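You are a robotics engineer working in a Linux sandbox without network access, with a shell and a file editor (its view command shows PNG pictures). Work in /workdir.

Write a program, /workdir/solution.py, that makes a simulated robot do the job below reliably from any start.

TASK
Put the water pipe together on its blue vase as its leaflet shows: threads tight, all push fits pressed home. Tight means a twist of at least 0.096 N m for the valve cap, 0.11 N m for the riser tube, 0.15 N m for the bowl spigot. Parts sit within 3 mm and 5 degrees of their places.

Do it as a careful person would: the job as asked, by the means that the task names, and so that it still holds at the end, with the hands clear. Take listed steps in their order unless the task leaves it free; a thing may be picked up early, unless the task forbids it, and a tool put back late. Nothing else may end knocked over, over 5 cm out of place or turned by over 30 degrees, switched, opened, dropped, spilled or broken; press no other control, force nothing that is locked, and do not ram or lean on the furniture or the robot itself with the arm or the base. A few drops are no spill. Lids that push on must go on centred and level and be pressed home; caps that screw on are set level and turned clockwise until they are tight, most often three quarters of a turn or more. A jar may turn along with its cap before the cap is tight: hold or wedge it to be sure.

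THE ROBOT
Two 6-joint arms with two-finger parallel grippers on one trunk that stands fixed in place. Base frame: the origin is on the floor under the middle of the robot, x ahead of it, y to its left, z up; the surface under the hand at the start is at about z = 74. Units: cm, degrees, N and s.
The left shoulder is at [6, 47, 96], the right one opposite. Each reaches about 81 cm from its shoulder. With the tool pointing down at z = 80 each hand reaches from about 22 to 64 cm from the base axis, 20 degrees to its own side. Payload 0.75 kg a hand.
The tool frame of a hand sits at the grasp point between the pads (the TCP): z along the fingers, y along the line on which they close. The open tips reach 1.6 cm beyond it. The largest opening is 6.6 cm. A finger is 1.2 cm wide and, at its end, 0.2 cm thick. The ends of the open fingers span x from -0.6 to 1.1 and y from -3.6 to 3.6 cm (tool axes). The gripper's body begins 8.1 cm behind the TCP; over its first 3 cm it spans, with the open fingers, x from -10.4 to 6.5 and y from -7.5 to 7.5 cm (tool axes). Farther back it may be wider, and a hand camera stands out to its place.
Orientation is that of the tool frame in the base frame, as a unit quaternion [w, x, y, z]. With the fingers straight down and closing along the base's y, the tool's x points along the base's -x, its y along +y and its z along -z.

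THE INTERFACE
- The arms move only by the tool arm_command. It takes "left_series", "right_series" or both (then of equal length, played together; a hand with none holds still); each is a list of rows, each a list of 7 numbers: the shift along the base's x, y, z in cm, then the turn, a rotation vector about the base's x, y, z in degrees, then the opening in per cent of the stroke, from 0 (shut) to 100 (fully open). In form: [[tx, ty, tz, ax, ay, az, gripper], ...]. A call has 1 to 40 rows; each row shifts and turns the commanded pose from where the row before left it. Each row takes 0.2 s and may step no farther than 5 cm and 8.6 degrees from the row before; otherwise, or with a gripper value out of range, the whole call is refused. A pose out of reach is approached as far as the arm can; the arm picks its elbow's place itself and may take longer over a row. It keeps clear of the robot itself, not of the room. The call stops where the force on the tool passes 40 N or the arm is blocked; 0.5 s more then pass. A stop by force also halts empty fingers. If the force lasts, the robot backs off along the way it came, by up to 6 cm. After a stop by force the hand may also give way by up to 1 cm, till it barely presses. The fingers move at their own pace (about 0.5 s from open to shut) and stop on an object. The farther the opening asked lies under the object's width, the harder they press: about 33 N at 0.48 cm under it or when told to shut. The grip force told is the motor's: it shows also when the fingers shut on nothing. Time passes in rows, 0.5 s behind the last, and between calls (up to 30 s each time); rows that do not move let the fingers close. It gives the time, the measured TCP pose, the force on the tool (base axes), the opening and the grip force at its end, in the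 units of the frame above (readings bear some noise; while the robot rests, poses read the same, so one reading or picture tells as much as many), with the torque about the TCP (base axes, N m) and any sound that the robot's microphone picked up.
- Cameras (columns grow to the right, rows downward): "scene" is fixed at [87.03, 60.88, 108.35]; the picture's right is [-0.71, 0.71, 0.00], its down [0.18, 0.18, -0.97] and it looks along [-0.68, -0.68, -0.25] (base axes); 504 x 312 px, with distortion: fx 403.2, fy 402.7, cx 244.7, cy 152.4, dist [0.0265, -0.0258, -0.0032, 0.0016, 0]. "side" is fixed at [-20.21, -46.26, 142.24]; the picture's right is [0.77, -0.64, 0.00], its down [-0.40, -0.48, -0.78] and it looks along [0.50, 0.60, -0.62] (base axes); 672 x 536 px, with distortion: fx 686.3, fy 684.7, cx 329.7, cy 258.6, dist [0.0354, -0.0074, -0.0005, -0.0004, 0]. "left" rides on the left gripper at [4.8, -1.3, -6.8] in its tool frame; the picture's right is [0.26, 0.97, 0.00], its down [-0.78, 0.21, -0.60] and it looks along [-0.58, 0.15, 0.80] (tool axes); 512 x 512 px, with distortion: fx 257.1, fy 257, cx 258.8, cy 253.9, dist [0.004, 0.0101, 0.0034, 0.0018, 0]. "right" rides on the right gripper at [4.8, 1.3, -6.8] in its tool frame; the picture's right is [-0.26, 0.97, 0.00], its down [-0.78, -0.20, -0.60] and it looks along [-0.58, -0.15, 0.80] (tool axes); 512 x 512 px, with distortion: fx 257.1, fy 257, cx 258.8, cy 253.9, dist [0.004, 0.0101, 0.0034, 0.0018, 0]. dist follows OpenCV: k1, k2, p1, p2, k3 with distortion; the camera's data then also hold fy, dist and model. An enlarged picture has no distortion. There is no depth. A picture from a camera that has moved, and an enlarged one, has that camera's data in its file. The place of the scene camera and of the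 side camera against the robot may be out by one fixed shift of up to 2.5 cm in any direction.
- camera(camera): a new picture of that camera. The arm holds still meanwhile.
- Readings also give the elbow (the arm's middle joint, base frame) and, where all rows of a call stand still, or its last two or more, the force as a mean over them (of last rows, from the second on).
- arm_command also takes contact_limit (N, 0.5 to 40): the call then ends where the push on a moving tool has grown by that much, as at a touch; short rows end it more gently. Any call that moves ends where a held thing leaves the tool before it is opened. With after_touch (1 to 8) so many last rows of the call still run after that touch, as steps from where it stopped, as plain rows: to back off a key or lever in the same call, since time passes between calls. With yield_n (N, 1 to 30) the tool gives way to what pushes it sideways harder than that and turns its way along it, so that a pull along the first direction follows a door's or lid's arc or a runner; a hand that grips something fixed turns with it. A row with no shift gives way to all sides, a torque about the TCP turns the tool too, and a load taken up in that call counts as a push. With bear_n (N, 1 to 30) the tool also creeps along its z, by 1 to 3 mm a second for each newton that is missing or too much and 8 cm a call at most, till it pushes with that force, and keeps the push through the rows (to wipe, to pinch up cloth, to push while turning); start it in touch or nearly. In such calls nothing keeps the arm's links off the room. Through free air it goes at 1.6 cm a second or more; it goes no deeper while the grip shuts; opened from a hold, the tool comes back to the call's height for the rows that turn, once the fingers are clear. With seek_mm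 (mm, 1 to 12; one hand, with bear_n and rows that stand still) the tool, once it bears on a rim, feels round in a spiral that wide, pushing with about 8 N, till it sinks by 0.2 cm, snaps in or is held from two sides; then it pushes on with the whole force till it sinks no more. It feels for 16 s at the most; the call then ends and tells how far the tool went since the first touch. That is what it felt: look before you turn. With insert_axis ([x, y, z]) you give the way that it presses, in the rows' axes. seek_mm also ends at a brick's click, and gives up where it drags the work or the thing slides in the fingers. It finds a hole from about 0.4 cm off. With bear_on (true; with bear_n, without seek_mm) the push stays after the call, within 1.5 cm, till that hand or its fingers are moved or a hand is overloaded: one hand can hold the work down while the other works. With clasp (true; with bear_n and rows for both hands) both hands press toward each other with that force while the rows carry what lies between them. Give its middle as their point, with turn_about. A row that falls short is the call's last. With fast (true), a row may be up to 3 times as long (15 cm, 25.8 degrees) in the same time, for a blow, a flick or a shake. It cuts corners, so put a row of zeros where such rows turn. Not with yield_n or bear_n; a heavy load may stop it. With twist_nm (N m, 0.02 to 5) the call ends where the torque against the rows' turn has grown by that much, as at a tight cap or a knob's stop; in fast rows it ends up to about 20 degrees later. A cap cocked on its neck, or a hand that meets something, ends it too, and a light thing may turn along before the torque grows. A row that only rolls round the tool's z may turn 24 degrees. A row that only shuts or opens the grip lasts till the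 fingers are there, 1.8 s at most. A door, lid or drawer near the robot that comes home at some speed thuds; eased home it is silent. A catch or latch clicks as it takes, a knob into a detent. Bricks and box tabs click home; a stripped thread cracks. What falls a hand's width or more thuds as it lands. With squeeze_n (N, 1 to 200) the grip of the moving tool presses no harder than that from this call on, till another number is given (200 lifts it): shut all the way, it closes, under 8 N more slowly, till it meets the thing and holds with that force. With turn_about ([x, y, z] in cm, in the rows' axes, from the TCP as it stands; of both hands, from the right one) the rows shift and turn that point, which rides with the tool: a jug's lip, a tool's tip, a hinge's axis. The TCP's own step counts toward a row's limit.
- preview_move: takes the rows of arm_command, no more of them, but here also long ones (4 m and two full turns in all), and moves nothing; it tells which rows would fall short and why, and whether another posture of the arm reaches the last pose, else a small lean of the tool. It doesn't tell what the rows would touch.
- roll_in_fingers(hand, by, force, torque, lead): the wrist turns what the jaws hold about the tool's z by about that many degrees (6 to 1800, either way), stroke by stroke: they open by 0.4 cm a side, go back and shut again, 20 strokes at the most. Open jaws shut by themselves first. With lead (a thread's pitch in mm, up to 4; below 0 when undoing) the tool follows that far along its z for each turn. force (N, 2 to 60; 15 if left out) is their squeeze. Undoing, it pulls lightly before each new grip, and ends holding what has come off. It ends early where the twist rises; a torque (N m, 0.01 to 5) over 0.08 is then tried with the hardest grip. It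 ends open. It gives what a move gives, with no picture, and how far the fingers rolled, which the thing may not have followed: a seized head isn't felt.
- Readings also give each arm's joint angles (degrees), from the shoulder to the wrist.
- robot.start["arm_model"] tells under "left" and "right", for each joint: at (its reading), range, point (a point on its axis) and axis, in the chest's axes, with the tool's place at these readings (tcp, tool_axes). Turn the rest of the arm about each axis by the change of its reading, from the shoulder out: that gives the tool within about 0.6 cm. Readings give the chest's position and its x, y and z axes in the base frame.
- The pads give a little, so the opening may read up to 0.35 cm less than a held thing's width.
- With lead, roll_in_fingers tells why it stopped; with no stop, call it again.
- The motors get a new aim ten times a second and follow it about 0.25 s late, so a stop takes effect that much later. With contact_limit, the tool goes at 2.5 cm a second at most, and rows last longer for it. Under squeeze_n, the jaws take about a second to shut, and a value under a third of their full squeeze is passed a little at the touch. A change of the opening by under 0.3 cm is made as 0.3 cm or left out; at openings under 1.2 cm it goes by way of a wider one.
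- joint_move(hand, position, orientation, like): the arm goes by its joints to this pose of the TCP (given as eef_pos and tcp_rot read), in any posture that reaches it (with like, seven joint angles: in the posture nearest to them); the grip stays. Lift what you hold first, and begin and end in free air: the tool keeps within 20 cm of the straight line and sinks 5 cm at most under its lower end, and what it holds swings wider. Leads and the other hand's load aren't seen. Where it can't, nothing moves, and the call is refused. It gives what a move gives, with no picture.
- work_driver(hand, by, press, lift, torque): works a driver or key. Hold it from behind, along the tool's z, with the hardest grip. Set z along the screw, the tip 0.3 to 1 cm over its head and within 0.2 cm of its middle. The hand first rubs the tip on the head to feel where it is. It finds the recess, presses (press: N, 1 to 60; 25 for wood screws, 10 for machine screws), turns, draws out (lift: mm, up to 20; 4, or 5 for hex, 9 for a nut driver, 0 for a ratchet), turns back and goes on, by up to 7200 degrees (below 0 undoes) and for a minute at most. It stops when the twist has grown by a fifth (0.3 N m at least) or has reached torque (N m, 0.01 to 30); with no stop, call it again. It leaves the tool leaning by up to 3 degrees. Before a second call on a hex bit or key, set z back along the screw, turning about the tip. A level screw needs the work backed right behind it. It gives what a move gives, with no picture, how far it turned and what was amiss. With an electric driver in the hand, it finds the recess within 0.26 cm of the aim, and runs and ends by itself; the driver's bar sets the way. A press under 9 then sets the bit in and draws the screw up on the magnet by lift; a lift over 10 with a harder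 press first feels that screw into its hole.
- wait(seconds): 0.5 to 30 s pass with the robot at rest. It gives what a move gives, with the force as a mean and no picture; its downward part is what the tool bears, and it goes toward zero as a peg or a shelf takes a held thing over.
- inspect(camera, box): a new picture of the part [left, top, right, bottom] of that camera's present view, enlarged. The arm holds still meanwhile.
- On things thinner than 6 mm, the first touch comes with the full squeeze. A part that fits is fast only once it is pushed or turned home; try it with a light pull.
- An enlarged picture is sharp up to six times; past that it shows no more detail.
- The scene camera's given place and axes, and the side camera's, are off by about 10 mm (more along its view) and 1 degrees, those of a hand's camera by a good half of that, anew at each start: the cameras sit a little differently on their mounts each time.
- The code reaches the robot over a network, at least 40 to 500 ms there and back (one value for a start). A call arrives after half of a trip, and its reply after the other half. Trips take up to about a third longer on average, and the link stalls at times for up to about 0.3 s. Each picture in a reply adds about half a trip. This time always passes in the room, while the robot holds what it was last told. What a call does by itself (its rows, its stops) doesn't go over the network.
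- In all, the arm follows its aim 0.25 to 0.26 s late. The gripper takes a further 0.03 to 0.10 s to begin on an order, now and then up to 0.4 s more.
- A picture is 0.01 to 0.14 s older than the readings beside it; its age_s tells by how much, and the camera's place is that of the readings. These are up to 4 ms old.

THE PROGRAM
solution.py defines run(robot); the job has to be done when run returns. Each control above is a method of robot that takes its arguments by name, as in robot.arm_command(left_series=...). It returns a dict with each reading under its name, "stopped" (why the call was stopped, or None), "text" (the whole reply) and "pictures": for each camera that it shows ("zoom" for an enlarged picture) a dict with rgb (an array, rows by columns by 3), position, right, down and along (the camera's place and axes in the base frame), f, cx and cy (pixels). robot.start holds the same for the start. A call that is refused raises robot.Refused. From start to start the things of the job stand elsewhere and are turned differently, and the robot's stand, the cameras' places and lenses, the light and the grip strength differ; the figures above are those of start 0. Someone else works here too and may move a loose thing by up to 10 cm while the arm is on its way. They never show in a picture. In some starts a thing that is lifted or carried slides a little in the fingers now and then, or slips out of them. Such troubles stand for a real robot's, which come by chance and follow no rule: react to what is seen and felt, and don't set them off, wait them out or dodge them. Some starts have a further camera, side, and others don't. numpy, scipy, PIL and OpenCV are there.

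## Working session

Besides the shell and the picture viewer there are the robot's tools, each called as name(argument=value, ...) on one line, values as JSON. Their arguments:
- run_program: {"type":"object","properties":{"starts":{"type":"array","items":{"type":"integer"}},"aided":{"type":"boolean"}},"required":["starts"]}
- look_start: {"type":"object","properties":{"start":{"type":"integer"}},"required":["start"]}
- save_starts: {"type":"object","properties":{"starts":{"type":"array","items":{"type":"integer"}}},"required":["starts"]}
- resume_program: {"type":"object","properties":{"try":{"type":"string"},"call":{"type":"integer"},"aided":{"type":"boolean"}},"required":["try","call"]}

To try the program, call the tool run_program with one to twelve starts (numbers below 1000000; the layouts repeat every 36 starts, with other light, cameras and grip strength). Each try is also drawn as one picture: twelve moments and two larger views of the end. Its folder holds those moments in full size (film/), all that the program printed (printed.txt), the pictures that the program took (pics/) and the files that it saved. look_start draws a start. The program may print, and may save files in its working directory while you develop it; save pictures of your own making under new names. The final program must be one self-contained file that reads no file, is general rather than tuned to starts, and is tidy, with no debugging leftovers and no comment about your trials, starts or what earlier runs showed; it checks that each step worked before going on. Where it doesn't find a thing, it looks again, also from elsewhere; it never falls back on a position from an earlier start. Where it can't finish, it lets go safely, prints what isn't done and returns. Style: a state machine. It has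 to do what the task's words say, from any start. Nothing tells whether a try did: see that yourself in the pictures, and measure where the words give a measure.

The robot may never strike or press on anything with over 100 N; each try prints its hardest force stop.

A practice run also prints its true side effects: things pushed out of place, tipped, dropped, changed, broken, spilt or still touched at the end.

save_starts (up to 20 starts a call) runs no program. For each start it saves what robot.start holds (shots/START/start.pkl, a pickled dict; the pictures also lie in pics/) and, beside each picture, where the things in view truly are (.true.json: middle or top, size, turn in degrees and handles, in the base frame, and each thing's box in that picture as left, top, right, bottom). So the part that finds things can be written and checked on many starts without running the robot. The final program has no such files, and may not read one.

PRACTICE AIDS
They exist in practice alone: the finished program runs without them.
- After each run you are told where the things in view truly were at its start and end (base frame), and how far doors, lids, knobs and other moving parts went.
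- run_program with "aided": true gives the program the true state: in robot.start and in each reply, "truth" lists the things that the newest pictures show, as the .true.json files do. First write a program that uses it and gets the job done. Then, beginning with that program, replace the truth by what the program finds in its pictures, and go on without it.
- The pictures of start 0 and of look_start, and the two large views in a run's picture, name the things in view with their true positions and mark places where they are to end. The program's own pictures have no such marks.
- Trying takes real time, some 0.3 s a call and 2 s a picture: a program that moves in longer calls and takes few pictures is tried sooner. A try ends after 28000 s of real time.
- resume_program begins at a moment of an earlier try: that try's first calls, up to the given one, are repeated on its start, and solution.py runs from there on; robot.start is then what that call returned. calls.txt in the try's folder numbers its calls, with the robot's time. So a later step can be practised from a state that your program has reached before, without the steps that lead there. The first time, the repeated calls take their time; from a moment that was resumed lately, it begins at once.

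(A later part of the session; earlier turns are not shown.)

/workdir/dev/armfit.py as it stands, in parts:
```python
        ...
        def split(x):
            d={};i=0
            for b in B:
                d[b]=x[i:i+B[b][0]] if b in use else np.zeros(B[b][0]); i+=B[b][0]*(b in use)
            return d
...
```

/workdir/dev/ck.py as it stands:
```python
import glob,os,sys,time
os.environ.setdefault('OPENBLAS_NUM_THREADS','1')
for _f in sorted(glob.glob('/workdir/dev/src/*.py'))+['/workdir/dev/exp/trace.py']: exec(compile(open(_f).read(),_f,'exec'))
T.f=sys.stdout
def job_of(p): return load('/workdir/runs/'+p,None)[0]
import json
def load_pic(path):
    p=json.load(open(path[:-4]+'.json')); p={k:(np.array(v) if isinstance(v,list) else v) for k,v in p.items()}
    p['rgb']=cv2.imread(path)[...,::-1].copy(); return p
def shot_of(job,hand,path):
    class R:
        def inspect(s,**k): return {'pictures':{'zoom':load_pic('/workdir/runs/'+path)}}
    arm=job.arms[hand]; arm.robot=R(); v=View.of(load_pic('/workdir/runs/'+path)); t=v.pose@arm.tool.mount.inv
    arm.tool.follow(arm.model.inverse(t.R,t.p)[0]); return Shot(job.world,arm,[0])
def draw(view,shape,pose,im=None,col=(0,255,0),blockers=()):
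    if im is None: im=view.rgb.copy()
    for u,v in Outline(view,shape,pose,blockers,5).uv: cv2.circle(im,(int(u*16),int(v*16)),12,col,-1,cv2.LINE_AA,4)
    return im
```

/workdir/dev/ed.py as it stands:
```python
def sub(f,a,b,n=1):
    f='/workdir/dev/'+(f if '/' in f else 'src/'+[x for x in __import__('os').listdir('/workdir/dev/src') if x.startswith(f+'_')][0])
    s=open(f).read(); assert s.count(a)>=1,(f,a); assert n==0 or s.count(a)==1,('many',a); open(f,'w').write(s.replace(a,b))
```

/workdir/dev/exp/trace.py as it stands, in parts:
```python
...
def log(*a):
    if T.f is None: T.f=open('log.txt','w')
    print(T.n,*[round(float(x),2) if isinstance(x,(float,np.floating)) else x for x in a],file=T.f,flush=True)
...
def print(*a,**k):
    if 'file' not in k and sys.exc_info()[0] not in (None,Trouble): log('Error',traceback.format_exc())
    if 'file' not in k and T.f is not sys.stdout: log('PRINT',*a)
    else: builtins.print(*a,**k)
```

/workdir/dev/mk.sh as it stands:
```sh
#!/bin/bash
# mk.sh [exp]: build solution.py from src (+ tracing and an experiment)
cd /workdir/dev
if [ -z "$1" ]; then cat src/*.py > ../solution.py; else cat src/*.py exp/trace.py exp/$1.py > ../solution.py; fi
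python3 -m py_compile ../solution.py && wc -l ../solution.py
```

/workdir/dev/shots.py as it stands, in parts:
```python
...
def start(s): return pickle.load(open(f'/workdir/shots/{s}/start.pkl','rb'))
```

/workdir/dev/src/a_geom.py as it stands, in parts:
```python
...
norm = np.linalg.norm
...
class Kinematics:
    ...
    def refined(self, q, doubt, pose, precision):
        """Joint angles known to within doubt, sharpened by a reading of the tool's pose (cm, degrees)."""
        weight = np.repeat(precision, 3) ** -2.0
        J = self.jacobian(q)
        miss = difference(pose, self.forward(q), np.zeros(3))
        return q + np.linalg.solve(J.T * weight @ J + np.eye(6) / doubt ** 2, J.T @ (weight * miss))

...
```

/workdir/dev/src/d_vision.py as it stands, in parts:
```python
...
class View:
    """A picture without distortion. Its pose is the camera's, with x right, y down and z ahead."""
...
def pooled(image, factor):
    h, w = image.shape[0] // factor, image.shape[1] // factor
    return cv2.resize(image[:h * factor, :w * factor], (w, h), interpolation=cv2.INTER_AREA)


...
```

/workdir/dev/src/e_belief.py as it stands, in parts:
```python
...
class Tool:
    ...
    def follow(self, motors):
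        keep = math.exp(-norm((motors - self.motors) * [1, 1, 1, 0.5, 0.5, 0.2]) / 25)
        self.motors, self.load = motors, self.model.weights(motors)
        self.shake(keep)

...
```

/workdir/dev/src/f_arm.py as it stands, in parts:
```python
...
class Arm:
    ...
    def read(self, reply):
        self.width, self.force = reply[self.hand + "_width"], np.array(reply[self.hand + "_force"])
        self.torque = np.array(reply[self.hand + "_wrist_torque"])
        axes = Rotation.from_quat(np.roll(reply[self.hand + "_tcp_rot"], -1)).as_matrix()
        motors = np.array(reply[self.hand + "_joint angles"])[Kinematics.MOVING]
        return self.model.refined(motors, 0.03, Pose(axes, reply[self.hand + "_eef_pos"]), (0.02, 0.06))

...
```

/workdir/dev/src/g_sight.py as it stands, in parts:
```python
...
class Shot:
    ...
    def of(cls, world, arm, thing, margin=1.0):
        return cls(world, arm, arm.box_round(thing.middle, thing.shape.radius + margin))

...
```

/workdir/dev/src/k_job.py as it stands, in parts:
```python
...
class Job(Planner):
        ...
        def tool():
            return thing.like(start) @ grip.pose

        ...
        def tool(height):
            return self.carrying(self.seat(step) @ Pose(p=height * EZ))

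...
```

```bash
cd /workdir/dev; cat src/g_sight.py
```

```text
# ---------------------------------------------------------------- learning from pictures

WORK_SPACE = np.array([[17.0, -54.0], [82.0, 54.0]])
LONG = ("hub", "riser", "hose spigot")
SURE = 0.28
SYMMETRY = {"hub": 180, "rack": 360, "block": 90}


def resting(name, pose):
    """The pose nearest to this one in which a thing rests firmly on the table."""
    middle, firm = pose @ SHAPES[name].middle, rests(name)[name in ("hub", "hose spigot"):]
    rest = min(firm, key=lambda rest: abs(angle(rest.axis, EZ) - angle(pose.axis, EZ)))
    pose = pose.turned(swing(pose.axis, rot(EZ * (heading(pose.axis) - heading(rest.axis))) @ rest.axis), middle)
    if name == "hub":
        pose = pose.turned(swing(pose.R[:, 0], pose.R[:, 0] * [1, 1, 0]), middle)
    return pose.shifted(EZ * (rest @ SHAPES[name].middle - middle))


def sunk(name, pose):
    """How far a thing with this pose would reach down into the table."""
    return TABLE - (pose @ SHAPES[name].corners)[:, 2].min()


class Shot:
    """A picture from a hand's camera, to be used before that arm moves on."""

    def __init__(self, world, arm, box=None):
        self.world, self.arm, self.camera = world, arm, arm.tool.camera
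        self.view = arm.picture(box)

    @classmethod
    def of(cls, world, arm, thing, margin=1.0):
        return cls(world, arm, arm.box_round(thing.middle, thing.shape.radius + margin))

    def blockers(self, *unless):
        inward = self.camera.pose.inv
        return [(shape, inward @ pose) for shape, pose in self.world.solids() if shape not in unless]

    def shows(self, point):
        point = self.camera.pose.inv @ point
        return point[2] > 1 and self.view.holds(self.view.project(point))

    def slopes(self, frame, shape):
        point = frame.pose @ shape.middle
        return twice(self.camera.pose.R.T) @ (frame.slopes(point) - self.camera.slopes(point))

    def match(self, frame, shape, slack=variances([0.06, 0.06, 0.15], 1.0)):
        slopes = self.slopes(frame, shape)
        doubt = 2 * slopes @ self.world.belief.doubt @ slopes.T + slack
        return find(self.view, shape, self.camera.pose.inv @ frame.pose, self.blockers(shape), doubt)

    def tint(self, fit, name):
        """The share of a fitted thing that has the right colour."""
        points = fit.pose @ fit.shape.facing(fit.pose.inv.p)
        points = points[self.view.holds(self.view.project(points)) & ~hidden(points, fit.blockers)]
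        if len(points) < 3:
            return 0.0
        return painted(sample(self.view.colour, self.view.project(points)[None]), PAINT[name]).mean()

    def convinces(self, fit, name):
        """Whether a fit is whole enough to stand for a new find; seen end-on, a long part is like any knob."""
        pose = self.camera.pose @ fit.pose
        slopes = self.camera.slopes(pose.p)[2]
        if sunk(name, pose) > 1.2 + 2 * math.sqrt(slopes @ self.world.belief.doubt @ slopes) + 2 * (name == "ball"):
            return False
        if name in LONG and abs(fit.pose.axis @ unit(fit.pose.p)) > 0.93 and fit.score < 0.55:
            return False
        whole = fit.share > 0.6 or fit.outline.length > 65
        return whole and fit.weakest() > (0.25 if name in (*LONG, "rack") else 0.38) and self.tint(fit, name) > 0.3

    def below(self, uv, height):
        """The point at this height that a pixel shows."""
        camera = self.camera.pose
        ray = self.view.ray(uv) @ camera.R.T
        return camera.p + ray * (height - camera.p[2]) / np.minimum(ray[..., 2:], -0.05)

    def beside(self, solids):
        """The pixels that look at the work space and show none of these placed shapes."""
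        w, h = self.view.size
        spots = self.below(np.stack(np.meshgrid(np.arange(2, w, 4), np.arange(2, h, 4)), -1), TABLE + 2)
        mask = ((spots[..., :2] > WORK_SPACE[0]) & (spots[..., :2] < WORK_SPACE[1])).all(-1)
        mask = cv2.resize(mask.astype(np.uint8), (w, h))
        for shape, pose in solids:
            for solid in shape.solids:
                points = pose @ solid.corners
                if (points[:, 2] > 0.8).sum() > 2:
                    points[:, 2] = np.maximum(points[:, 2], 0.8)
                    corners = cv2.convexHull(self.view.project(points).astype(np.int32))
                    cv2.fillConvexPoly(mask, corners, 0)
                    cv2.polylines(mask, [corners], True, 0, 9)
        return mask > 0

    def patches(self, paint, radius, mask):
        """The pixels at the middles of patches of about this colour and size."""
        colour = self.view.colour
        here = painted(colour, paint) & mask
        if paint == "steel":
            shine = np.log(colour[..., 2] + 0.3)
            streaked = cv2.dilate(abs(shine - cv2.GaussianBlur(shine, (0, 0), 3)), np.ones((5, 5), np.uint8)) > 0.07
            here = streaked & (cv2.erode(here.astype(np.uint8), np.ones((7, 7), np.uint8)) > 0)
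        if paint == "white":
            here &= colour[..., 2] > 1.2
        here = pooled(here.astype(np.float32), 4)
        size = 0.2 * radius * self.view.f / (self.camera.pose.p[2] - TABLE)
        strength = cv2.GaussianBlur(here, (0, 0), 0.6 * size) - cv2.GaussianBlur(here, (0, 0), 1.8 * size)
        found = []
        while strength.max() > 0.07 and len(found) < 5:
            v, u = np.unravel_index(strength.argmax(), strength.shape)
            found.append(np.array([4 * u + 2, 4 * v + 2]))
            cv2.circle(strength, (int(u), int(v)), int(1.3 * size) + 2, 0, -1)
        return found

    def guesses(self, name, uv, reach, fallen):
        """How well each way of resting near this pixel suits the picture, as (score, name, pose in the room)."""
        shape, camera, found = SHAPES[name], self.camera.pose, []
        blockers = self.blockers(shape)
        props = [blocker for blocker in blockers if blocker[0] in (SHAPES["rack"], SHAPES["block"])]
        for rest in rests(name)[:None if fallen else 2 if name in LONG else 1]:
            middles = np.array([self.below(uv, (rest @ shape.middle)[2] + rise) for rise in (0, 0.7, 2.3)])
            spot = middles[hidden(camera.inv @ (middles - 0.4 * EZ), props).argmin()] - rest @ shape.middle
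            upright = abs(rest.axis[2]) > 0.99
            for yaw in range(0, SYMMETRY.get(name, 1) if upright else 360, 15 if shape.radius > 3.5 else 10 if name in LONG else 30):
                pose = camera.inv @ Pose(rot(EZ * yaw), spot) @ rest
                if yaw == 0:
                    near = [blocker for blocker in blockers if in_line(shape, pose, *blocker)]
                score, pose = search(self.view, shape, pose, reach, near)[0]
                found.append((score, name, camera @ pose))
        return sorted(found, key=first, reverse=True)

    def sheet(self):
        """The pose of the leaflet, as a sheet brighter than all round it, and how many cm of its border agree."""
        shine = cv2.dilate(self.view.tone.min(2), np.ones((3, 3), np.uint8))
        paper = cv2.dilate(painted(self.view.colour, "paper").astype(np.uint8), np.ones((5, 5), np.uint8))
        rays = self.view.ray(np.stack(np.meshgrid(*map(np.arange, self.view.size // 8)), -1).reshape(-1, 2) * 8 + 4)
        free = ~hidden(20 * rays, self.blockers()[:4]).reshape(self.view.size[::-1] // 8)
        foot, top = SHAPES["leaflet"].corners[[0, 4]] * [1, 0, 1]
        up, long = unit(top - foot), norm(top - foot)
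        border = [(foot + y * EY + s * long * up, up * (2 * s - 1)) for y in range(-18, 19, 4) for s in (0, 1)]
        border += [(foot + 21 * s * EY + h * up, s * EY) for h in range(3, 30, 4) for s in (1, -1)]
        points = np.array([[point - 0.6 * out, point + 0.9 * out] for point, out in border])
        spots = np.stack(np.meshgrid(np.arange(58, 88, 0.8), np.arange(-32, 18, 1.0), [TABLE]), -1).reshape(-1, 3)
        found = []
        for yaw in range(-14, 15, 2):
            uv = self.view.project(self.camera.pose.inv @ (points @ rot(EZ * yaw).T + spots[:, None, None]))
            u, v = np.moveaxis(np.clip(uv, 0, self.view.size - 1).astype(int), -1, 0)
            agree = np.clip((shine[v, u] @ [1, -1]) / 10, 0, 1) * paper[v, u][..., 0] - 0.5
            length = 8 * (agree * (self.view.holds(uv) & free[v // 8, u // 8]).all(-1)).sum(1)
            found.append((length.max(), Pose(rot(EZ * yaw), spots[length.argmax()])))
        return max(found, key=first)

    def absorb(self, frame, fit, limit=35.0):
        """Corrects the belief by a fit, unless the two are too much at odds."""
        middle = fit.pose @ fit.shape.middle
        flaw = variances(0.015, 200 if fit.shape is SHAPES["ball"] else min(1.0, 2.0 / fit.shape.radius))
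        squashed = any(arm.held is frame and "seal" in frame.name for arm in self.world.arms)
        flaw[:3, :3] += np.outer(middle, middle) * ((0.06 if squashed else 0.012) / min(fit.shape.radius, 4.0)) ** 2
        for coarseness in (30.0, 1.0):
            slopes = fit.root @ self.slopes(frame, fit.shape)
            miss = -fit.misfit(self.camera.pose.inv @ frame.pose)
            noise = coarseness * (1 + (0.52 / fit.score) ** 7) * (np.eye(6) + fit.root @ flaw @ fit.root.T)
            if coarseness > 1:
                fit.surprise = self.world.belief.surprise(slopes, miss, noise / 15)
                if fit.surprise > limit:
                    return False
            self.world.belief.learn(slopes, miss, noise)
        return True


class Chart:
    """What the pictures have shown of the table top, in squares of 1 cm."""

    def __init__(self):
        x, y = np.meshgrid(*(np.arange(low, high + 1) for low, high in WORK_SPACE.T), indexing="ij")
        self.spots = np.stack([x, y, np.full(x.shape, TABLE)], -1)
        self.seen, self.bare, self.searched, self.inside = np.zeros((4, *x.shape))

    def add(self, shot):
        points = shot.camera.pose.inv @ self.spots
        uv = shot.view.project(points)
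        seen = shot.view.holds(uv) & (sample(shot.beside(shot.blockers()).astype(np.float32), uv) > 0.5)
        seen = seen * np.clip((60 - norm(points, axis=-1)) / 20, 0, 1)
        self.seen += seen
        self.searched += seen
        self.bare += seen * (sample(shot.view.colour, uv)[..., 1] < 0.22)

    def wipe(self, spot, radius):
        stale = (norm((self.spots - spot)[..., :2], axis=-1) < radius) & (self.bare < 0.1 * self.seen)
        self.seen[stale] = 0

    def away(self, squares):
        """For each square, the distance to the nearest of these."""
        return ndimage.distance_transform_edt(~squares) if squares.any() else np.full(squares.shape, 99.0)

    def fence(self, points):
        """Notes how far each square lies inside the area that these points span."""
        sides = ConvexHull(points[:, :2]).equations
        self.inside = -(self.spots[..., :2] @ sides[:, :2].T + sides[:, 2]).max(-1)

    def clutter(self):
        """Squares on which something other than the table or a known thing was seen, and unseen ones beyond the fence."""
        return ndimage.binary_opening(np.where(self.seen > 0.3, self.bare < 0.1 * self.seen, self.inside < -4), np.ones((2, 2)))

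    def read(self, values, points):
        return ndimage.map_coordinates(values, np.moveaxis(points[..., :2] - WORK_SPACE[0], -1, 0), order=1, mode="nearest")


class World:
    def __init__(self, robot):
        self.belief, self.chart, self.sounds = Belief(), Chart(), collections.Counter()
        self.arms = [Arm(robot, self.belief, self.sounds, hand) for hand in HANDS]
        self.arms[0].other, self.arms[1].other = self.arms[::-1]
        self.things = {name: Thing(self.belief, name) for name in SHAPES}

    def known(self):
        return [thing for thing in self.things.values() if thing.known]

    def solids(self):
        hands = [(shape, arm.tool.pose) for arm in self.arms for shape in fingers(round(arm.width, 2))]
        return hands + [(thing.shape, thing.pose) for thing in self.known()]

    def pin(self, thing, pose, shift, turn, limit=20.0):
        """Learns that a thing has a pose, along those of the room's axes for which the deviation is small."""
        slopes, noise = thing.slopes(thing.middle), variances(shift, turn)
        miss = difference(pose, thing.pose, thing.pivot)
        if self.belief.surprise(slopes, miss, noise) < limit:
            self.belief.learn(slopes, miss, noise)

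    def settle(self, thing, slack=1.0):
        """Learns that a thing rests on the table, if it seems to."""
        pose = resting(thing.name, thing.pose)
        upright = abs(pose.axis[2]) > 0.99
        rack = self.things["rack"]
        if thing.name == "ball" and sunk("ball", thing.pose) < 0:
            return
        if upright or rack.known and norm(rack.middle - thing.middle) > 13:
            self.pin(thing, pose, slack * np.array([9, 9, 0.03 if upright else 0.08]),
                     slack * np.array([0.2, 0.2, 90]) if upright else 90, limit=14.0)

    def relax(self):
        """Lets newer pictures count for more than older ones."""
        for arm in self.arms:
            arm.tool.relax(0.004)
        for thing in self.known():
            if not thing.parent:
                thing.loosen(variances(0.05, 0.4))

    def doubt_between(self, frame, other, point):
        slopes = frame.slopes(point) - other.slopes(point)
        return slopes @ self.belief.doubt @ slopes.T

    def check(self, shot, thing, mover=None, least=0.36):
        """Looks for a thing where it should be: the fit if it is there, None if it is out of sight, else False.

        The mover is the frame that takes the blame if the thing shows clearly better a little way off.
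        """
        fit = shot.match(thing, thing.shape)
        if fit.share < (0.15 if fit.score > 0.65 else 0.3) and fit.outline.length < 10:
            return None
        if mover and fit.score < 0.62:
            moved = shot.match(thing, thing.shape, variances(0.5, 6.0))
            if moved.score > max(fit.score + 0.12, 0.5) and moved.share > max(0.8 * fit.share, 0.3):
                fit = moved
                mover.jostle()
        if 0.36 <= fit.score < least:
            return None
        patchy = thing.name in LONG and not thing.parent and fit.weakest() < 0.4 * fit.score
        seen = fit.score >= least and not patchy and shot.tint(fit, thing.name) >= 0.25
        if seen and not shot.absorb(thing, fit):
            if mover and fit.score > 0.55:
                mover.jostle()
            seen = shot.absorb(thing, fit)
        if not seen:
            return False if fit.share > 0.6 or fit.outline.length > 10 and fit.score < 0.25 else None
        sight = unit(shot.camera.pose.p - thing.middle)
        if all(angle(sight, other) > 15 for other in thing.sightings):
            thing.sightings.append(sight)
            thing.trust += fit.score - 0.3
        return fit

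    def review(self, shot):
        """Checks the known things in a picture, and forgets those that are missed more often than seen."""
        for thing in sorted(self.known(), key=lambda thing: -thing.shape.radius):
            if thing.name in PAINT and shot.shows(thing.middle):
                seen = thing.trust > SURE and self.check(shot, thing)
                if seen is False and not thing.parent and self.check(Shot.of(self, shot.arm, thing), thing) is False:
                    thing.trust = min(thing.trust - 0.25, SURE)

    def missing(self, name):
        """Whether a thing is to be looked for; the block is like a bit of the rack, which has to be found first."""
        return self.things[name].trust <= SURE and (name != "block" or self.things["rack"].known)

    def scan(self, shot, paints, fallen):
        """Looks in a picture for the missing things of these colours."""
        for paint in paints:
            for name in filter(self.missing, PAINTS[paint][3]):
                mask = shot.beside(shot.blockers(*[SHAPES["rack"], SHAPES["block"]] * (paint in ("red", "steel") or fallen)))
                radius = min(SHAPES[name].radius, 5.0)
                leads = [shot.guesses(name, uv, 1.0 + 0.6 * radius, fallen)[0] for uv in shot.patches(paint, radius, mask)]
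                for score, _, pose in sorted(leads, key=first, reverse=True)[:2]:
                    if score > (0.27 if name in LONG else 0.33) and self.missing(name):
                        self.identify(shot.arm, name, pose, fallen)

    def identify(self, arm, name, pose, fallen):
        """Takes a close picture of what may be a missing thing, and weighs it against the others of its colour."""
        spot = pose @ SHAPES[name].middle
        shot = Shot(self, arm, arm.box_round(spot, SHAPES[name].radius + 1.2))
        camera = shot.camera.pose
        uv, fits = shot.view.project(camera.inv @ spot), []
        doubt = twice(camera.R.T) @ variances([0.5, 0.5, 0.9], 5.0) @ twice(camera.R)
        for rival in PAINTS[PAINT[name]][3]:
            shape = SHAPES[rival]
            if not self.missing(rival) and norm(self.things[rival].middle - spot) > shape.radius:
                continue
            guesses = shot.guesses(rival, uv, 1.0 + abs(shape.radius - SHAPES[name].radius), fallen or shape.radius < 2.5)
            for score, _, guess in guesses[:2]:
                for spin in (0, 180) if rival == "hub" else (0,):
                    if score > max(0.26, guesses[0][0] - 0.08):
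                        fit = find(shot.view, shape, camera.inv @ guess @ Pose(rot(EZ * spin)), shot.blockers(shape), doubt)
                        if shot.convinces(fit, rival):
                            odd = guess.axis[2] < 0.7 and rival not in LONG and not fallen
                            fits.append(((fit.score - 0.25 - 0.08 * odd) * fit.outline.length ** 0.4, rival, fit))
        if fits:
            _, name, fit = max(fits, key=first)
            if fit.score > 0.44 and fit.score - 0.3 > self.things[name].trust:
                self.admit(shot, self.things[name], fit)

    def reconsider(self, arm, thing, fit):
        """Takes a loose thing to lie in some other way if that suits a close picture clearly better."""
        trust, thing.trust = thing.trust, fit.score - 0.2
        self.identify(arm, thing.name, thing.pose, True)
        thing.trust = trust

    def admit(self, shot, thing, fit):
        pose = shot.camera.pose @ fit.pose
        if thing.name == "ball" or thing.name == "bead" and pose.axis[2] < 0:
            pose = pose.turned(swing(pose.axis, EZ if thing.name == "ball" else -pose.axis), pose @ thing.pivot)
        thing.put(spun_like(pose, thing.pose) if thing.shape.round else pose, variances(4.0, 12.0))
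        thing.trust, thing.sightings = fit.score - 0.3, [unit(shot.camera.pose.p - thing.middle)]
        shot.absorb(thing, fit)
        if thing.trust > SURE:
            self.settle(thing, 8.0)
        else:
            thing.loosen(variances(0.4, 4.0))
        self.chart.wipe(thing.middle, thing.shape.radius + 0.6 * thing.shape.height)

    def seek_leaflet(self, arm):
        length, pose = Shot(self, arm).sheet()
        leaflet = self.things["leaflet"]
        if (length - 25) / 70 > leaflet.trust:
            leaflet.put(pose, variances(1.0, 2.0))
            leaflet.trust = (length - 25) / 70
```

```bash
cd /workdir/dev; cat wh.py; python3 wh.py 044_start150 50 9.4 76.6 0 420 8; grep " hub " ../runs/044_start150/log.txt | cut -c1-150 | head -30
```

```text
"""wh.py run x y z lo hi [radius]: crops of the pictures that show a point -> /tmp/t.png"""
import sys,json,numpy as np,cv2
from settle import pics
d=f'/workdir/runs/{sys.argv[1]}/'; p=np.array(sys.argv[2:5],float); lo,hi=map(int,sys.argv[5:7]); r=float(sys.argv[7]) if len(sys.argv)>7 else 6
calls,P=pics(d); ims=[]
for n,f in P.items():
    if not lo<=n<=hi: continue
    c=json.load(open(f)); v=p-c['position']; z=v@c['along']
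    if z<2: continue
    u,w=c['cx']+c['f']*(v@c['right'])/z,c['cy']+c['f']*(v@c['down'])/z; im=cv2.imread(f[:-4]+'png')
    if not(0<u<im.shape[1] and 0<w<im.shape[0]): continue
    k=100/(c['f']*r/z); o=cv2.warpAffine(im,np.array([[-k,0,100+k*u],[0,-k,100+k*w]]),(200,200),flags=cv2.INTER_CUBIC)
    cv2.putText(o,f"{n} {f.split('/')[-1][:4]} d{np.linalg.norm(v):.0f}",(2,12),0,.42,(0,255,255),1); ims.append(o)
print(len(ims)); ims=[ims[i] for i in np.unique(np.linspace(0,len(ims)-1,min(len(ims),18)).round().astype(int))]
ims+=[np.zeros_like(ims[0])]*(-len(ims)%6); cv2.imwrite('/tmp/t.png',np.vstack([np.hstack(ims[i:i+6]) for i in range(0,len(ims),6)]))
83
157   FOUND r hub 0.55 weak 0.51 [49.98  9.88 76.47] t89.7 TRUE [50.0, 9.4, 76.6] t90 y72
164   check l hub False 0.57 1.0 -1 [49.98  9.88 76.47] t89.7 TRUE [50.0, 9.4, 76.6] t90 y72
168   check l hub False 0.58 1.0 -1 [49.99  9.85 76.44] t89.7 TRUE [50.0, 9.4, 76.6] t90 y72
418 PRINT In 'choose': the hub was not found.
538   FOUND r hub 0.61 weak 0.57 [50.07  9.75 76.36] t89.5 TRUE [50.0, 9.4, 76.6] t90 y72
715   check l hub False 0.5 0.61 -1 [50.04  9.74 76.62] t90.5 TRUE [50.0, 9.4, 76.6] t90 y72
716   check l hub False 0.5 0.6 -1 [50.04  9.74 76.62] t90.5 TRUE [50.0, 9.4, 76.6] t90 y72
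728   check l hub False 0.62 0.82 -1 [50.07  9.74 76.62] t90.5 TRUE [50.0, 9.4, 76.6] t90 y72
730   check l hub False 0.6 0.82 -1 [50.07  9.74 76.62] t90.5 TRUE [50.0, 9.4, 76.6] t90 y72
869   FOUND r hub 0.55 weak 0.51 [50.19  9.98 76.29] t89.4 TRUE [50.0, 9.4, 76.6] t90 y72
877   check l hub False 0.58 0.9 -1 [50.19  9.98 76.29] t89.4 TRUE [50.0, 9.4, 76.6] t90 y72
1020   FOUND r hub 0.56 weak 0.5 [50.16  9.61 76.42] t90.1 TRUE [50.0, 9.4, 76.6] t90 y72
1036   check l hub False 0.59 0.98 -1 [50.16  9.61 76.42] t90.1 TRUE [50.0, 9.4, 76.6] t90 y72
1038   check l hub False 0.59 0.98 -1 [50.16  9.61 76.42] t90.1 TRUE [50.0, 9.4, 76.6] t90 y72
1051 PRINT In 'choose': the hub was not found.
1223   FOUND r hub 0.62 weak 0.57 [50.12  9.73 76.3 ] t89.7 TRUE [50.0, 9.4, 76.6] t90 y72
1255   check l hub False 0.55 0.79 -1 [50.17  9.71 76.32] t89.8 TRUE [50.0, 9.4, 76.6] t90 y72
1256   check l hub False 0.62 0.88 -1 [50.17  9.71 76.32] t89.8 TRUE [50.0, 9.4, 76.6] t90 y72
1264   check l hub False 0.6 0.92 -1 [50.2   9.69 76.3 ] t89.7 TRUE [50.0, 9.4, 76.6] t90 y72
```

View /tmp/t.png

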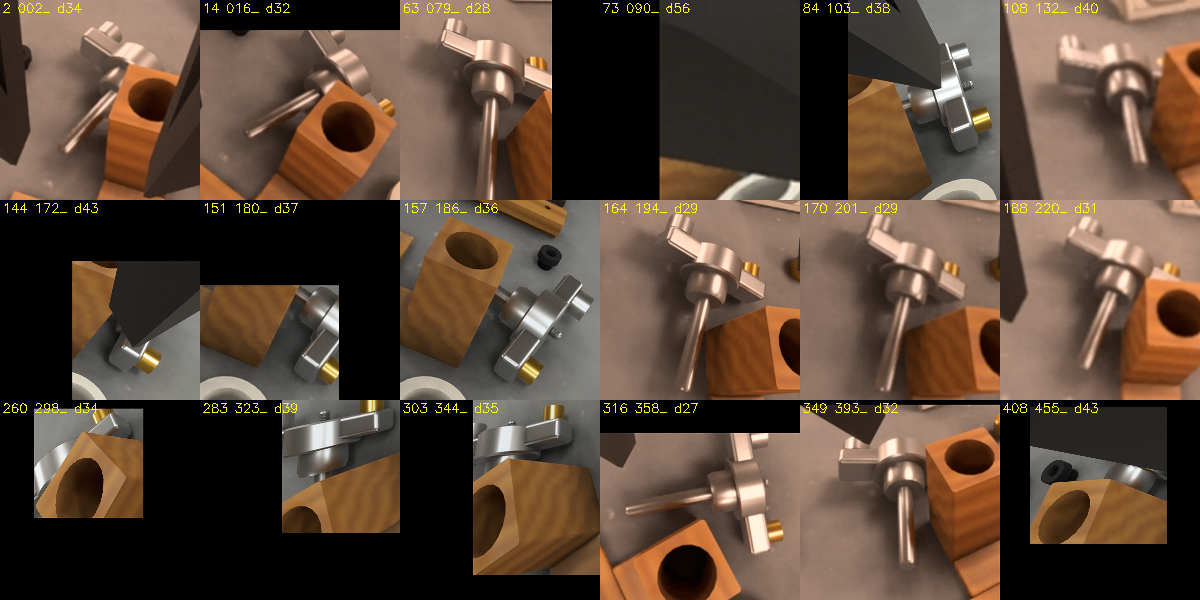

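```bash
cd /workdir/dev; cat src/d_vision.py
```

```text
# ---------------------------------------------------------------- fitting solids to pictures

class View:
    """A picture without distortion. Its pose is the camera's, with x right, y down and z ahead."""

    BINS = 12

    def __init__(self, rgb, f, cx, cy, pose):
        self.rgb, self.f, self.centre, self.pose = rgb, f, np.array([cx, cy], float), pose
        self.size = np.array(rgb.shape[1::-1])
        self.smaller, self.source = {}, None

    @classmethod
    def of(cls, picture):
        rgb, f, cx, cy = np.asarray(picture["rgb"], np.uint8), picture["f"], picture["cx"], picture["cy"]
        if picture.get("dist") is not None:
            lens = np.array([[f, 0, cx], [0, picture.get("fy", f), cy], [0, 0, 1]])
            plain = np.array([[f, 0, cx], [0, f, cy], [0, 0, 1]])
            maps = cv2.initUndistortRectifyMap(lens, np.array(picture["dist"], float), None, plain,
                                               rgb.shape[1::-1], cv2.CV_32FC1)
            rgb = cv2.remap(rgb, *maps, cv2.INTER_CUBIC, borderMode=cv2.BORDER_REPLICATE)
        axes = np.array([picture["right"], picture["down"], picture["along"]], float).T
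        return cls(rgb, f, cx, cy, Pose(Rotation.from_matrix(axes).as_matrix(), picture["position"]))

    def shrunk(self, factor):
        factor = int(np.clip(round(factor), 1, 8))
        if factor > 1 and factor not in self.smaller:
            self.smaller[factor] = View(pooled(self.rgb, factor), self.f / factor,
                                        *((self.centre + 0.5) / factor - 0.5), self.pose)
            self.smaller[factor].source = self.crisp, self.size, factor
        return self.smaller.get(factor, self)

    def project(self, points):
        return self.f * points[..., :2] / np.maximum(points[..., 2:], 0.1) + self.centre

    def ray(self, uv):
        xy = (np.asarray(uv, float) - self.centre) / self.f
        return unit(np.concatenate([xy, np.ones_like(xy[..., :1])], -1))

    def holds(self, uv, margin=2):
        return ((uv >= margin) & (uv <= self.size - 1 - margin)).all(-1)

    def tone(self):
        """The colours on a scale on which equal contrasts count alike in light and shade."""
        return cv2.GaussianBlur(100 * np.log(self.rgb.astype(np.float32) + 40), (0, 0), 0.7)

    def colour(self):
        """Hue (degrees), saturation and brightness, balanced so that the grey table is neutral and of brightness 1."""
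        rgb = cv2.GaussianBlur(self.rgb.astype(np.float32) + 2, (0, 0), 1.0)
        some = rgb[::4, ::4].reshape(-1, 3)
        grey = some[(some.min(1) > 0.8 * some.max(1)) & (some[:, 1] > 0.45 * np.percentile(some[:, 1], 85))]
        table = np.median(grey, 0) if len(grey) > 0.03 * len(some) else np.full(3, 120, np.float32)
        hsv = cv2.cvtColor(rgb / table, cv2.COLOR_RGB2HSV)
        hsv[..., 0] = (hsv[..., 0] + 60) % 360 - 60
        return hsv

    def grain(self):
        """The picture's noise, as the slope that it causes where the picture is smoothest."""
        slope = (self.tone[:, 2:] - self.tone[:, :-2]) / 2
        rough = cv2.blur(((slope - cv2.blur(slope, (7, 7))) ** 2).mean(2), (15, 15))
        return max(math.sqrt(np.percentile(rough[::5, ::5], 25)), 0.1)

    def crisp(self):
        """The pixels on crisp edges, which soft shadows and highlights lack: rows, columns, clearness, direction."""
        gx, gy = (cv2.Sobel(self.tone, cv2.CV_32F, 1 - k, k, scale=0.125) for k in (0, 1))
        sx, sy = (g - cv2.GaussianBlur(g, (0, 0), 2.5) for g in (gx, gy))
        mean = np.full((1, 3), 1 / 3, np.float32)
        xx, xy, yy, own = (cv2.transform(x, mean) for x in (gx * gx, gx * gy, gy * gy, gx * sx + gy * sy))
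        slope = np.sqrt(xx + yy) + 1e-6
        own = np.minimum(1.5 * own / slope, slope)
        v, u = np.nonzero((own > 1.8 * self.grain)[1:-1, 1:-1])
        v, u = v + 1, u + 1
        direction = np.arctan2(*(cv2.blur(x, (3, 3))[v, u] for x in (2 * xy, xx - yy))) / 2
        du, dv = np.round(np.cos(direction)).astype(int), np.round(np.sin(direction)).astype(int)
        ridge = (slope[v, u] >= slope[v + dv, u + du]) & (slope[v, u] >= slope[v - dv, u - du])
        v, u = v[ridge], u[ridge]
        return v, u, 1 / (1 + (2.6 * self.grain / own[v, u]) ** 4 + (0.7 / own[v, u]) ** 2), direction[ridge]

    def response(self):
        """For each edge direction, how clearly each pixel lies on or beside such an edge (0 to 1)."""
        (v, u, clear, direction), size, factor = self.source or (self.crisp, self.size, 1)
        maps = []
        for k in range(self.BINS):
            full = np.zeros(size[::-1], np.float32)
            full[v, u] = clear * np.maximum(np.cos(2 * direction - 2 * math.pi * k / self.BINS), 0) ** 4
            maps.append(np.tanh(3.5 * factor * cv2.GaussianBlur(pooled(full, factor), (0, 0), 1.0)))
        return np.stack(maps)


def pooled(image, factor):
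    h, w = image.shape[0] // factor, image.shape[1] // factor
    return cv2.resize(image[:h * factor, :w * factor], (w, h), interpolation=cv2.INTER_AREA)


def sample(image, uv):
    uv = uv.astype(np.float32)
    return cv2.remap(image, uv[..., 0], uv[..., 1], cv2.INTER_LINEAR, borderMode=cv2.BORDER_REPLICATE)


class Outline:
    """The edges of a shape as a view would show them. Poses are in the camera's frame."""

    def __init__(self, view, shape, pose, blockers=(), spacing=3.0):
        step = spacing * max((pose @ shape.middle)[2], 3.0) / view.f
        place, tangent, _, outline = shape.edges(pose.inv.p, max(step, shape.radius / 70))
        points, tangent = pose @ place, tangent @ pose.R.T
        seen = view.holds(view.project(points)) & (points[:, 2] > 0.5)
        seen[seen] = ~hidden(points[seen], blockers)
        self.share = seen.mean() if len(seen) else 0.0
        self.points, tangent, self.outer = points[seen], tangent[seen], outline[seen]
        self.uv = view.project(self.points)
        self.normal = unit(view.project(self.points + 0.01 * tangent) - self.uv)[:, ::-1] * [1, -1]
        self.weight = np.where(self.outer, 1.0, 0.7)
        self.length = len(self.uv) * max(step, shape.radius / 70)
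        self.breadth = min(2.5, 0.25 * spacing / step)


def hidden(points, blockers):
    """Which points in the camera's frame lie behind one of these placed shapes."""
    behind = np.zeros(len(points), bool)
    for shape, pose in blockers:
        if not behind.all():
            behind[~behind] = shape.hides(pose.inv @ points[~behind], pose.inv.p)
    return behind


def in_line(shape, pose, other, where):
    a, b = pose @ shape.middle, where @ other.middle
    if norm(b) <= other.radius or norm(a) <= shape.radius:
        return True
    cone = math.degrees(math.asin(shape.radius / norm(a)) + math.asin(other.radius / norm(b)))
    return angle(a, b) < cone and norm(b) - other.radius < norm(a) + shape.radius


def slide(view, outline, reach):
    """The score of an outline at every shift of up to reach pixels."""
    total = np.zeros((2 * reach + 1, 2 * reach + 1), np.float32)
    bins = np.round(np.arctan2(outline.normal[:, 1], outline.normal[:, 0]) / math.pi * View.BINS).astype(int) % View.BINS
    response, (w, h) = view.response, view.size
    corners = np.round(outline.uv).astype(int) - reach
    for (u, v), k, weight in zip(corners.tolist(), bins.tolist(), outline.weight.tolist()):
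        u0, v0, u1, v1 = max(u, 0), max(v, 0), min(u + 2 * reach + 1, w), min(v + 2 * reach + 1, h)
        total[v0 - v:v1 - v, u0 - u:u1 - u] += weight * response[k, v0:v1, u0:u1]
    return total / (outline.weight.sum() + 3.0) * min(1.0, 0.5 + outline.share)


def search(view, shape, pose, reach, blockers=(), keep=1):
    """The best places for a shape within reach cm across the line of sight, as (score, pose)."""
    middle = pose @ shape.middle
    small = view.shrunk(view.f / max(norm(middle), 2.5 * shape.radius) * min(shape.radius, 2.5) / 22)
    outline = Outline(small, shape, pose, blockers, 2.0)
    pixels = int(np.clip(reach * small.f / middle[2], 2, 150))
    score = slide(small, outline, pixels)
    v, u = np.nonzero(score >= cv2.dilate(score, np.ones((7, 7), np.uint8)))
    value = score[v, u] - 0.04 * ((u - pixels) ** 2 + (v - pixels) ** 2) / pixels ** 2
    found = []
    for i in np.argsort(-value)[:keep]:
        ray = small.ray(small.project(middle) + [u[i] - pixels, v[i] - pixels])
        found.append((float(value[i]), pose.turned(swing(middle, ray), np.zeros(3))))
    return found


def edges_near(view, outline, reach, most=5):
    """For each outline point, the offsets (pixels) of the clearest edges along its normal, and their clearness."""
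    steps = np.arange(-reach - 4, reach + 5)
    across = outline.uv[:, None] + outline.normal[:, None] * steps[:, None]
    along = outline.normal[:, None, ::-1] * [1, -1]
    lines = [sample(view.tone, across + k * along) for k in outline.breadth * np.array([-1, -0.5, 0, 0.5, 1])]
    mean = sum(lines) / 5
    rise = (mean[:, 2:] - mean[:, :-2]) / 2
    slope = np.sqrt((rise ** 2).mean(2))
    low, mid, high = slope[:, 2:-4], slope[:, 3:-3] + 1e-6, slope[:, 4:-2]
    own = np.clip(mid - (rise[:, 3:-3] * (rise[:, :-6] + rise[:, 6:])).mean(2) / (2 * mid), 1e-3, mid + 1e-3)
    askew = (((lines[4] - lines[0])[:, 4:-4] / (2 * outline.breadth)) ** 2).mean(2)
    clear = ((mid >= low) & (mid > high)) / (1 + (2.0 * view.grain / own) ** 4 + 0.35 / own + 8 * askew / mid ** 2)
    offset = steps[4:-4] + np.clip(0.5 * (high - low) / np.maximum(2 * mid - low - high, 1e-6), -0.5, 0.5)
    best = np.argsort(-clear * np.exp(-0.3 * (offset / reach) ** 2), 1)[:, :most]
    return np.take_along_axis(offset, best, 1), np.take_along_axis(clear, best, 1)


class Fit:
    """A shape drawn onto the edges of a view, starting from a guess whose covariance is doubt (cm, degrees)."""

    def __init__(self, view, shape, guess, blockers, doubt, begin=None):
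        self.view, self.shape, self.pose, self.blockers = view, shape, begin or guess, blockers
        self.score, self.share, self.root, self.rest = 0.0, 0.0, np.zeros((6, 6)), np.zeros(6)
        prior = np.linalg.inv(doubt)
        size = view.f / max((guess @ shape.middle)[2], 3.0) * min(shape.radius, 2.5)
        self.fine = max(1.0, size / 110)
        for width in (size / 18, size / 40, size / 80, 0):
            if not self.improve(max(width, self.fine), guess, prior):
                self.score = self.share = 0.0
                break

    def improve(self, width, guess, prior):
        outline = self.outline = Outline(self.view, self.shape, self.pose, self.blockers, max(3.0, 1.5 * width))
        if len(outline.uv) < 8:
            return False
        offset, clear = edges_near(self.view, outline, int(2.5 * width) + 1)
        X, n = outline.points, outline.normal
        pull = np.c_[n, -(n * X[:, :2]).sum(1) / X[:, 2]] * self.view.f / X[:, 2:]
        J = np.c_[pull, np.radians(cross(X - self.pose @ self.shape.middle, pull))]
        strayed = difference(self.pose, guess, self.shape.middle)
        change = np.zeros(6)
        for scale in np.linspace(width, max(0.6 * width, self.fine), 6):
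            votes = clear * np.exp(-0.5 * (((J @ change)[:, None] - offset) / scale) ** 2) + 1e-9
            aim = (votes ** 2 * offset).sum(1) / (votes ** 2).sum(1)
            weight = outline.weight * votes.max(1) * min(1.0, 40.0 / len(X)) / (0.7 * scale) ** 2
            H, g = J.T @ (J * weight[:, None]), J.T @ (weight * aim)
            change = np.linalg.solve(H + prior, g - prior @ strayed)
        self.pose = nudged(self.pose, change, self.shape.middle)
        self.agreement = votes.max(1)
        self.score = float((self.agreement * outline.weight).sum() / (outline.weight.sum() + 2.0))
        self.share = outline.share
        self.root = np.linalg.cholesky(H + 1e-6 * np.eye(6)).T
        self.rest = np.linalg.solve(self.root.T, g - H @ change)
        return True

    def weakest(self):
        """The least agreement among the halves of the outline, and among its lengthwise and crosswise edges."""
        uv = self.outline.uv - self.outline.uv.mean(0)
        axes = np.linalg.svd(uv, full_matrices=False)[2]
        halves = [*(axes @ uv.T > 0), abs(self.outline.normal @ axes[0]) > 0.7]
        return min(self.agreement[part].sum() / (part.sum() + 0.1) for half in halves for part in (half, ~half))

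    def misfit(self, pose):
        """Six numbers, in standard deviations, that tell how badly another pose suits the same edges."""
        if self.shape.round:
            pose = spun_like(pose, self.pose)
        return self.root @ difference(pose, self.pose, self.shape.middle) - self.rest


def find(view, shape, guess, blockers, doubt):
    """The best fit of a shape anywhere that the doubt about the guess allows."""
    blockers = [blocker for blocker in blockers if in_line(shape, guess, *blocker)]
    if shape.round:
        spin = np.outer(*[np.r_[0, 0, 0, guess.axis]] * 2)
        doubt = (np.eye(6) - spin) @ doubt @ (np.eye(6) - spin) + 9 * spin
    middle = guess @ shape.middle
    sight, swung = unit(middle), doubt[:3, 3:] @ np.linalg.inv(doubt[3:, 3:])
    loose = np.sqrt(np.diag(doubt[:3, :3] - 0.97 * swung @ doubt[3:, :3]).max())
    unlike = math.hypot(math.sqrt(sight @ doubt[:3, :3] @ sight) / norm(middle), math.radians(np.diag(doubt)[3:].max() ** 0.5))
    count = int((unlike * max(shape.radius, 2.5) / 0.09) ** 2)
    random, fits = np.random.default_rng(0), []
    for scale in (1.5, 0.4, 0.15, 0.05) if count > 40 else (1.5,):
        changes = random.multivariate_normal(np.zeros(6), scale * doubt, min(count, 24 if scale > 1 else 12))
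        along = changes[:, 3:] @ swung.T
        changes[:, :3] = along + np.outer((changes[:, :3] - along) @ sight, sight)
        around = guess if scale > 0.3 else fits[0].pose
        starts = sorted((found for change in [np.zeros(6), *changes] for found in search(
            view, shape, nudged(around, change, shape.middle), 3 * loose * min(scale, 1) ** 0.5, blockers, 2)), key=first)
        fits += [Fit(view, shape, guess, blockers, doubt, pose) for score, pose in starts[-3:] if score >= starts[-1][0] - 0.1]
        fits.sort(key=lambda fit: -fit.score)
        if fits[0].score > 0.62:
            break
    return fits[0]
```

```bash
cd /workdir/dev; cat shots.py | head -20; cat > q_tmp.py <<'E'
from ck import *
import glob,json
from settle import pics
rows=[]
def mode(rgb):
    some=cv2.GaussianBlur(rgb.astype(np.float32)+2,(0,0),1.0)[::6,::6].reshape(-1,3)
    some=some[some[:,1]>0.45*np.percentile(some[:,1],85)]
    c=np.log(some/some[:,1:2]); out=np.zeros(3)
    for w in (.3,.2,.12,.08,.05,.05): 
        k=np.exp(-.5*(norm(c-out,axis=1)/w)**2); out=k@c/k.sum()
    return np.exp(out),(norm(c-out,axis=1)<.08).mean()
fs=sorted(glob.glob('/workdir/shots/*/pics/000_left.png')+glob.glob('/workdir/shots/*/pics/000_right.png')+glob.glob('/workdir/runs/04*/pics/000_left.png')+glob.glob('/workdir/runs/04*/pics/000_right.png'))
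print(len(fs))
for f in fs:
    rgb=cv2.imread(f)[...,::-1]; m,sh=mode(rgb)
    dark=rgb[380:440,20:60].reshape(-1,3).mean(0)
    rows.append((m.min()/m.max(),f.split('/')[3]+f[-8:-4],m[[0,2]],sh))
rows.sort(key=first)
for r in rows[:14]: print(round(r[0],2),r[1],r[2].round(2),round(r[3],2))
print(np.percentile([r[0] for r in rows],[5,10,25,50]).round(2), np.percentile([r[3] for r in rows],[0,5,10,25,50]).round(2))
E
python3 q_tmp.py; ls ../runs/044_start150/pics | head -8
```

```text
import json,glob,pickle
def truth(s):
    d={}
    for f in glob.glob(f'/workdir/shots/{s}/pics/*.true.json'):
        for t in json.load(open(f))['things']: d[t['name']]=t
    return d
def start(s): return pickle.load(open(f'/workdir/shots/{s}/start.pkl','rb'))
204
0.7 044_start150left [1.23 0.86] 0.68
0.8 32ight [1.16 0.93] 0.58
0.81 043_start142left [1.15 0.93] 0.63
0.82 500000ight [1.14 0.94] 0.61
0.83 999998ight [1.1  0.91] 0.47
0.84 043_start134left [0.91 1.09] 0.71
0.84 041_start51left [1.08 0.91] 0.63
0.85 11ight [1.16 0.98] 0.32
0.86 043_start142ight [1.1  0.94] 0.54
0.86 042_start96left [0.95 1.1 ] 0.65
0.86 500001left [1.12 0.96] 0.58
0.87 044_start156ight [1.1  0.96] 0.61
0.88 21left [1.08 0.95] 0.7
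0.88 999998left [1.07 0.94] 0.68
[0.86 0.89 0.92 0.95] [0.32 0.47 0.53 0.6  0.67]
000_left.json
000_left.png
000_right.json
000_right.png
000_scene.json
000_scene.png
000_side.json
000_side.png
```

```bash
cd /workdir/dev; cat > /tmp/e.py <<'E'
from ed import sub
sub('d','''    BINS = 12

    def __init__(self, rgb''','''    BINS = 12
    cast = np.ones(3, np.float32)

    def __init__(self, rgb''')
sub('d','''    @functools.cached_property
    def colour(self):''','''    def prevailing(self):
        """The commonest hue of a picture, against its green; in a view of the grey table, the camera's colour cast."""
        some = pooled(self.rgb.astype(np.float32) + 2, 6).reshape(-1, 3)
        some = some[some[:, 1] > 0.45 * np.percentile(some[:, 1], 85)]
        hues, middle = np.log(some / some[:, 1:2]), np.zeros(3)
        for width in (0.3, 0.2, 0.12, 0.08, 0.05, 0.05):
            middle = np.average(hues, 0, np.exp(-0.5 * (norm(hues - middle, axis=1) / width) ** 2) + 1e-12)
        return np.exp(middle).astype(np.float32)

    @functools.cached_property
    def colour(self):''')
sub('d','''rgb = cv2.GaussianBlur(self.rgb.astype(np.float32) + 2, (0, 0), 1.0)
''','''rgb = cv2.GaussianBlur(self.rgb.astype(np.float32) + 2, (0, 0), 1.0) / self.cast
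''')
sub('f','''        self.lens = View.of(robot.start["pictures"][hand])
''','''        self.lens = View.of(robot.start["pictures"][hand])
        self.cast = self.lens.prevailing()
''')
sub('f','''        self.tool.follow(self.model.refined(self.tool.motors, 0.2,''','''        view.cast = self.cast
        self.tool.follow(self.model.refined(self.tool.motors, 0.2,''')
E
python3 -c "exec(open('/tmp/e.py').read())"; ./mk.sh; grep " hub " ../runs/044_start145/log.txt | grep -v STATE | cut -c1-150 | head -12; grep "STATE" ../runs/044_start145/log.txt | awk '{c=$(NF-1); if (c-p>18) print prev, "->", c-p; p=c; prev=$0}' | cut -c1-100; python3 wh.py 044_start145 61.5 13.9 76.6 0 330 8
```

```text
2841 ../solution.py
502   FOUND l hub 0.52 weak 0.47 [61.62 14.18 76.56] t89.8 TRUE [61.5, 13.9, 76.6] t90 y130
507 ERRAND left hub 15.51 fit [ 4.11 11.55] tilts 22.15 84.02
509   check l hub ok 0.53 0.79 1 [61.53 14.18 76.66] t90.0 TRUE [61.5, 13.9, 76.6] t90 y130
512   check l hub ok 0.56 0.77 0 [61.51 14.17 76.65] t89.8 TRUE [61.5, 13.9, 76.6] t90 y130
517   check l hub ok 0.57 0.74 0 [61.35 14.31 80.54] t89.7 loc [11.64 -3.59  4.46] TRUE [61.3, 14.0, 80.4] t90 y130
517 ERRAND left hub 8.2 fit [ 4.13 11.62] tilts 21.45 84.06
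519   check l hub ok 0.59 0.75 0 [35.91 11.39 93.59] t0.9 loc [11.64 -3.56  4.49] TRUE [36.0, 11.1, 93.4] t1 y61
522   check r hub ok 0.62 0.49 1 [35.86 11.44 93.53] t1.2 loc [11.65 -3.56  4.44] TRUE [35.9, 11.1, 93.4] t1 y61
525   check r hub ok 0.82 0.13 1 [36.03 11.43 92.59] t0.3 loc [11.65 -3.56  4.43] TRUE [36.0, 11.1, 92.5] t0 y60
526   check r hub ok 0.65 0.55 2 [36.06 11.45 92.58] t0.3 loc [11.65 -3.56  4.43] TRUE [36.0, 11.1, 92.5] t0 y60
528   check l hub ok 0.57 0.75 0 [35.93 11.51 85.4 ] t0.4 loc [11.65 -3.56  4.44] TRUE [35.9, 11.1, 85.4] t1 y60
529   check r hub ok 0.5 0.73 2 [36.01 11.51 85.42] t0.3 loc [11.66 -3.55  4.42] TRUE [35.9, 11.1, 85.4] t1 y60
0 STATE survey white seal 0s cpu 1 100M -> 719
320 STATE choose white seal 975s cpu 720 228M -> 131
481 STATE choose hub 1396s cpu 891 230M -> 23
888 STATE fit riser 2304s cpu 1055 249M -> 21
915 STATE screw riser 2374s cpu 1078 280M -> 31
68
```

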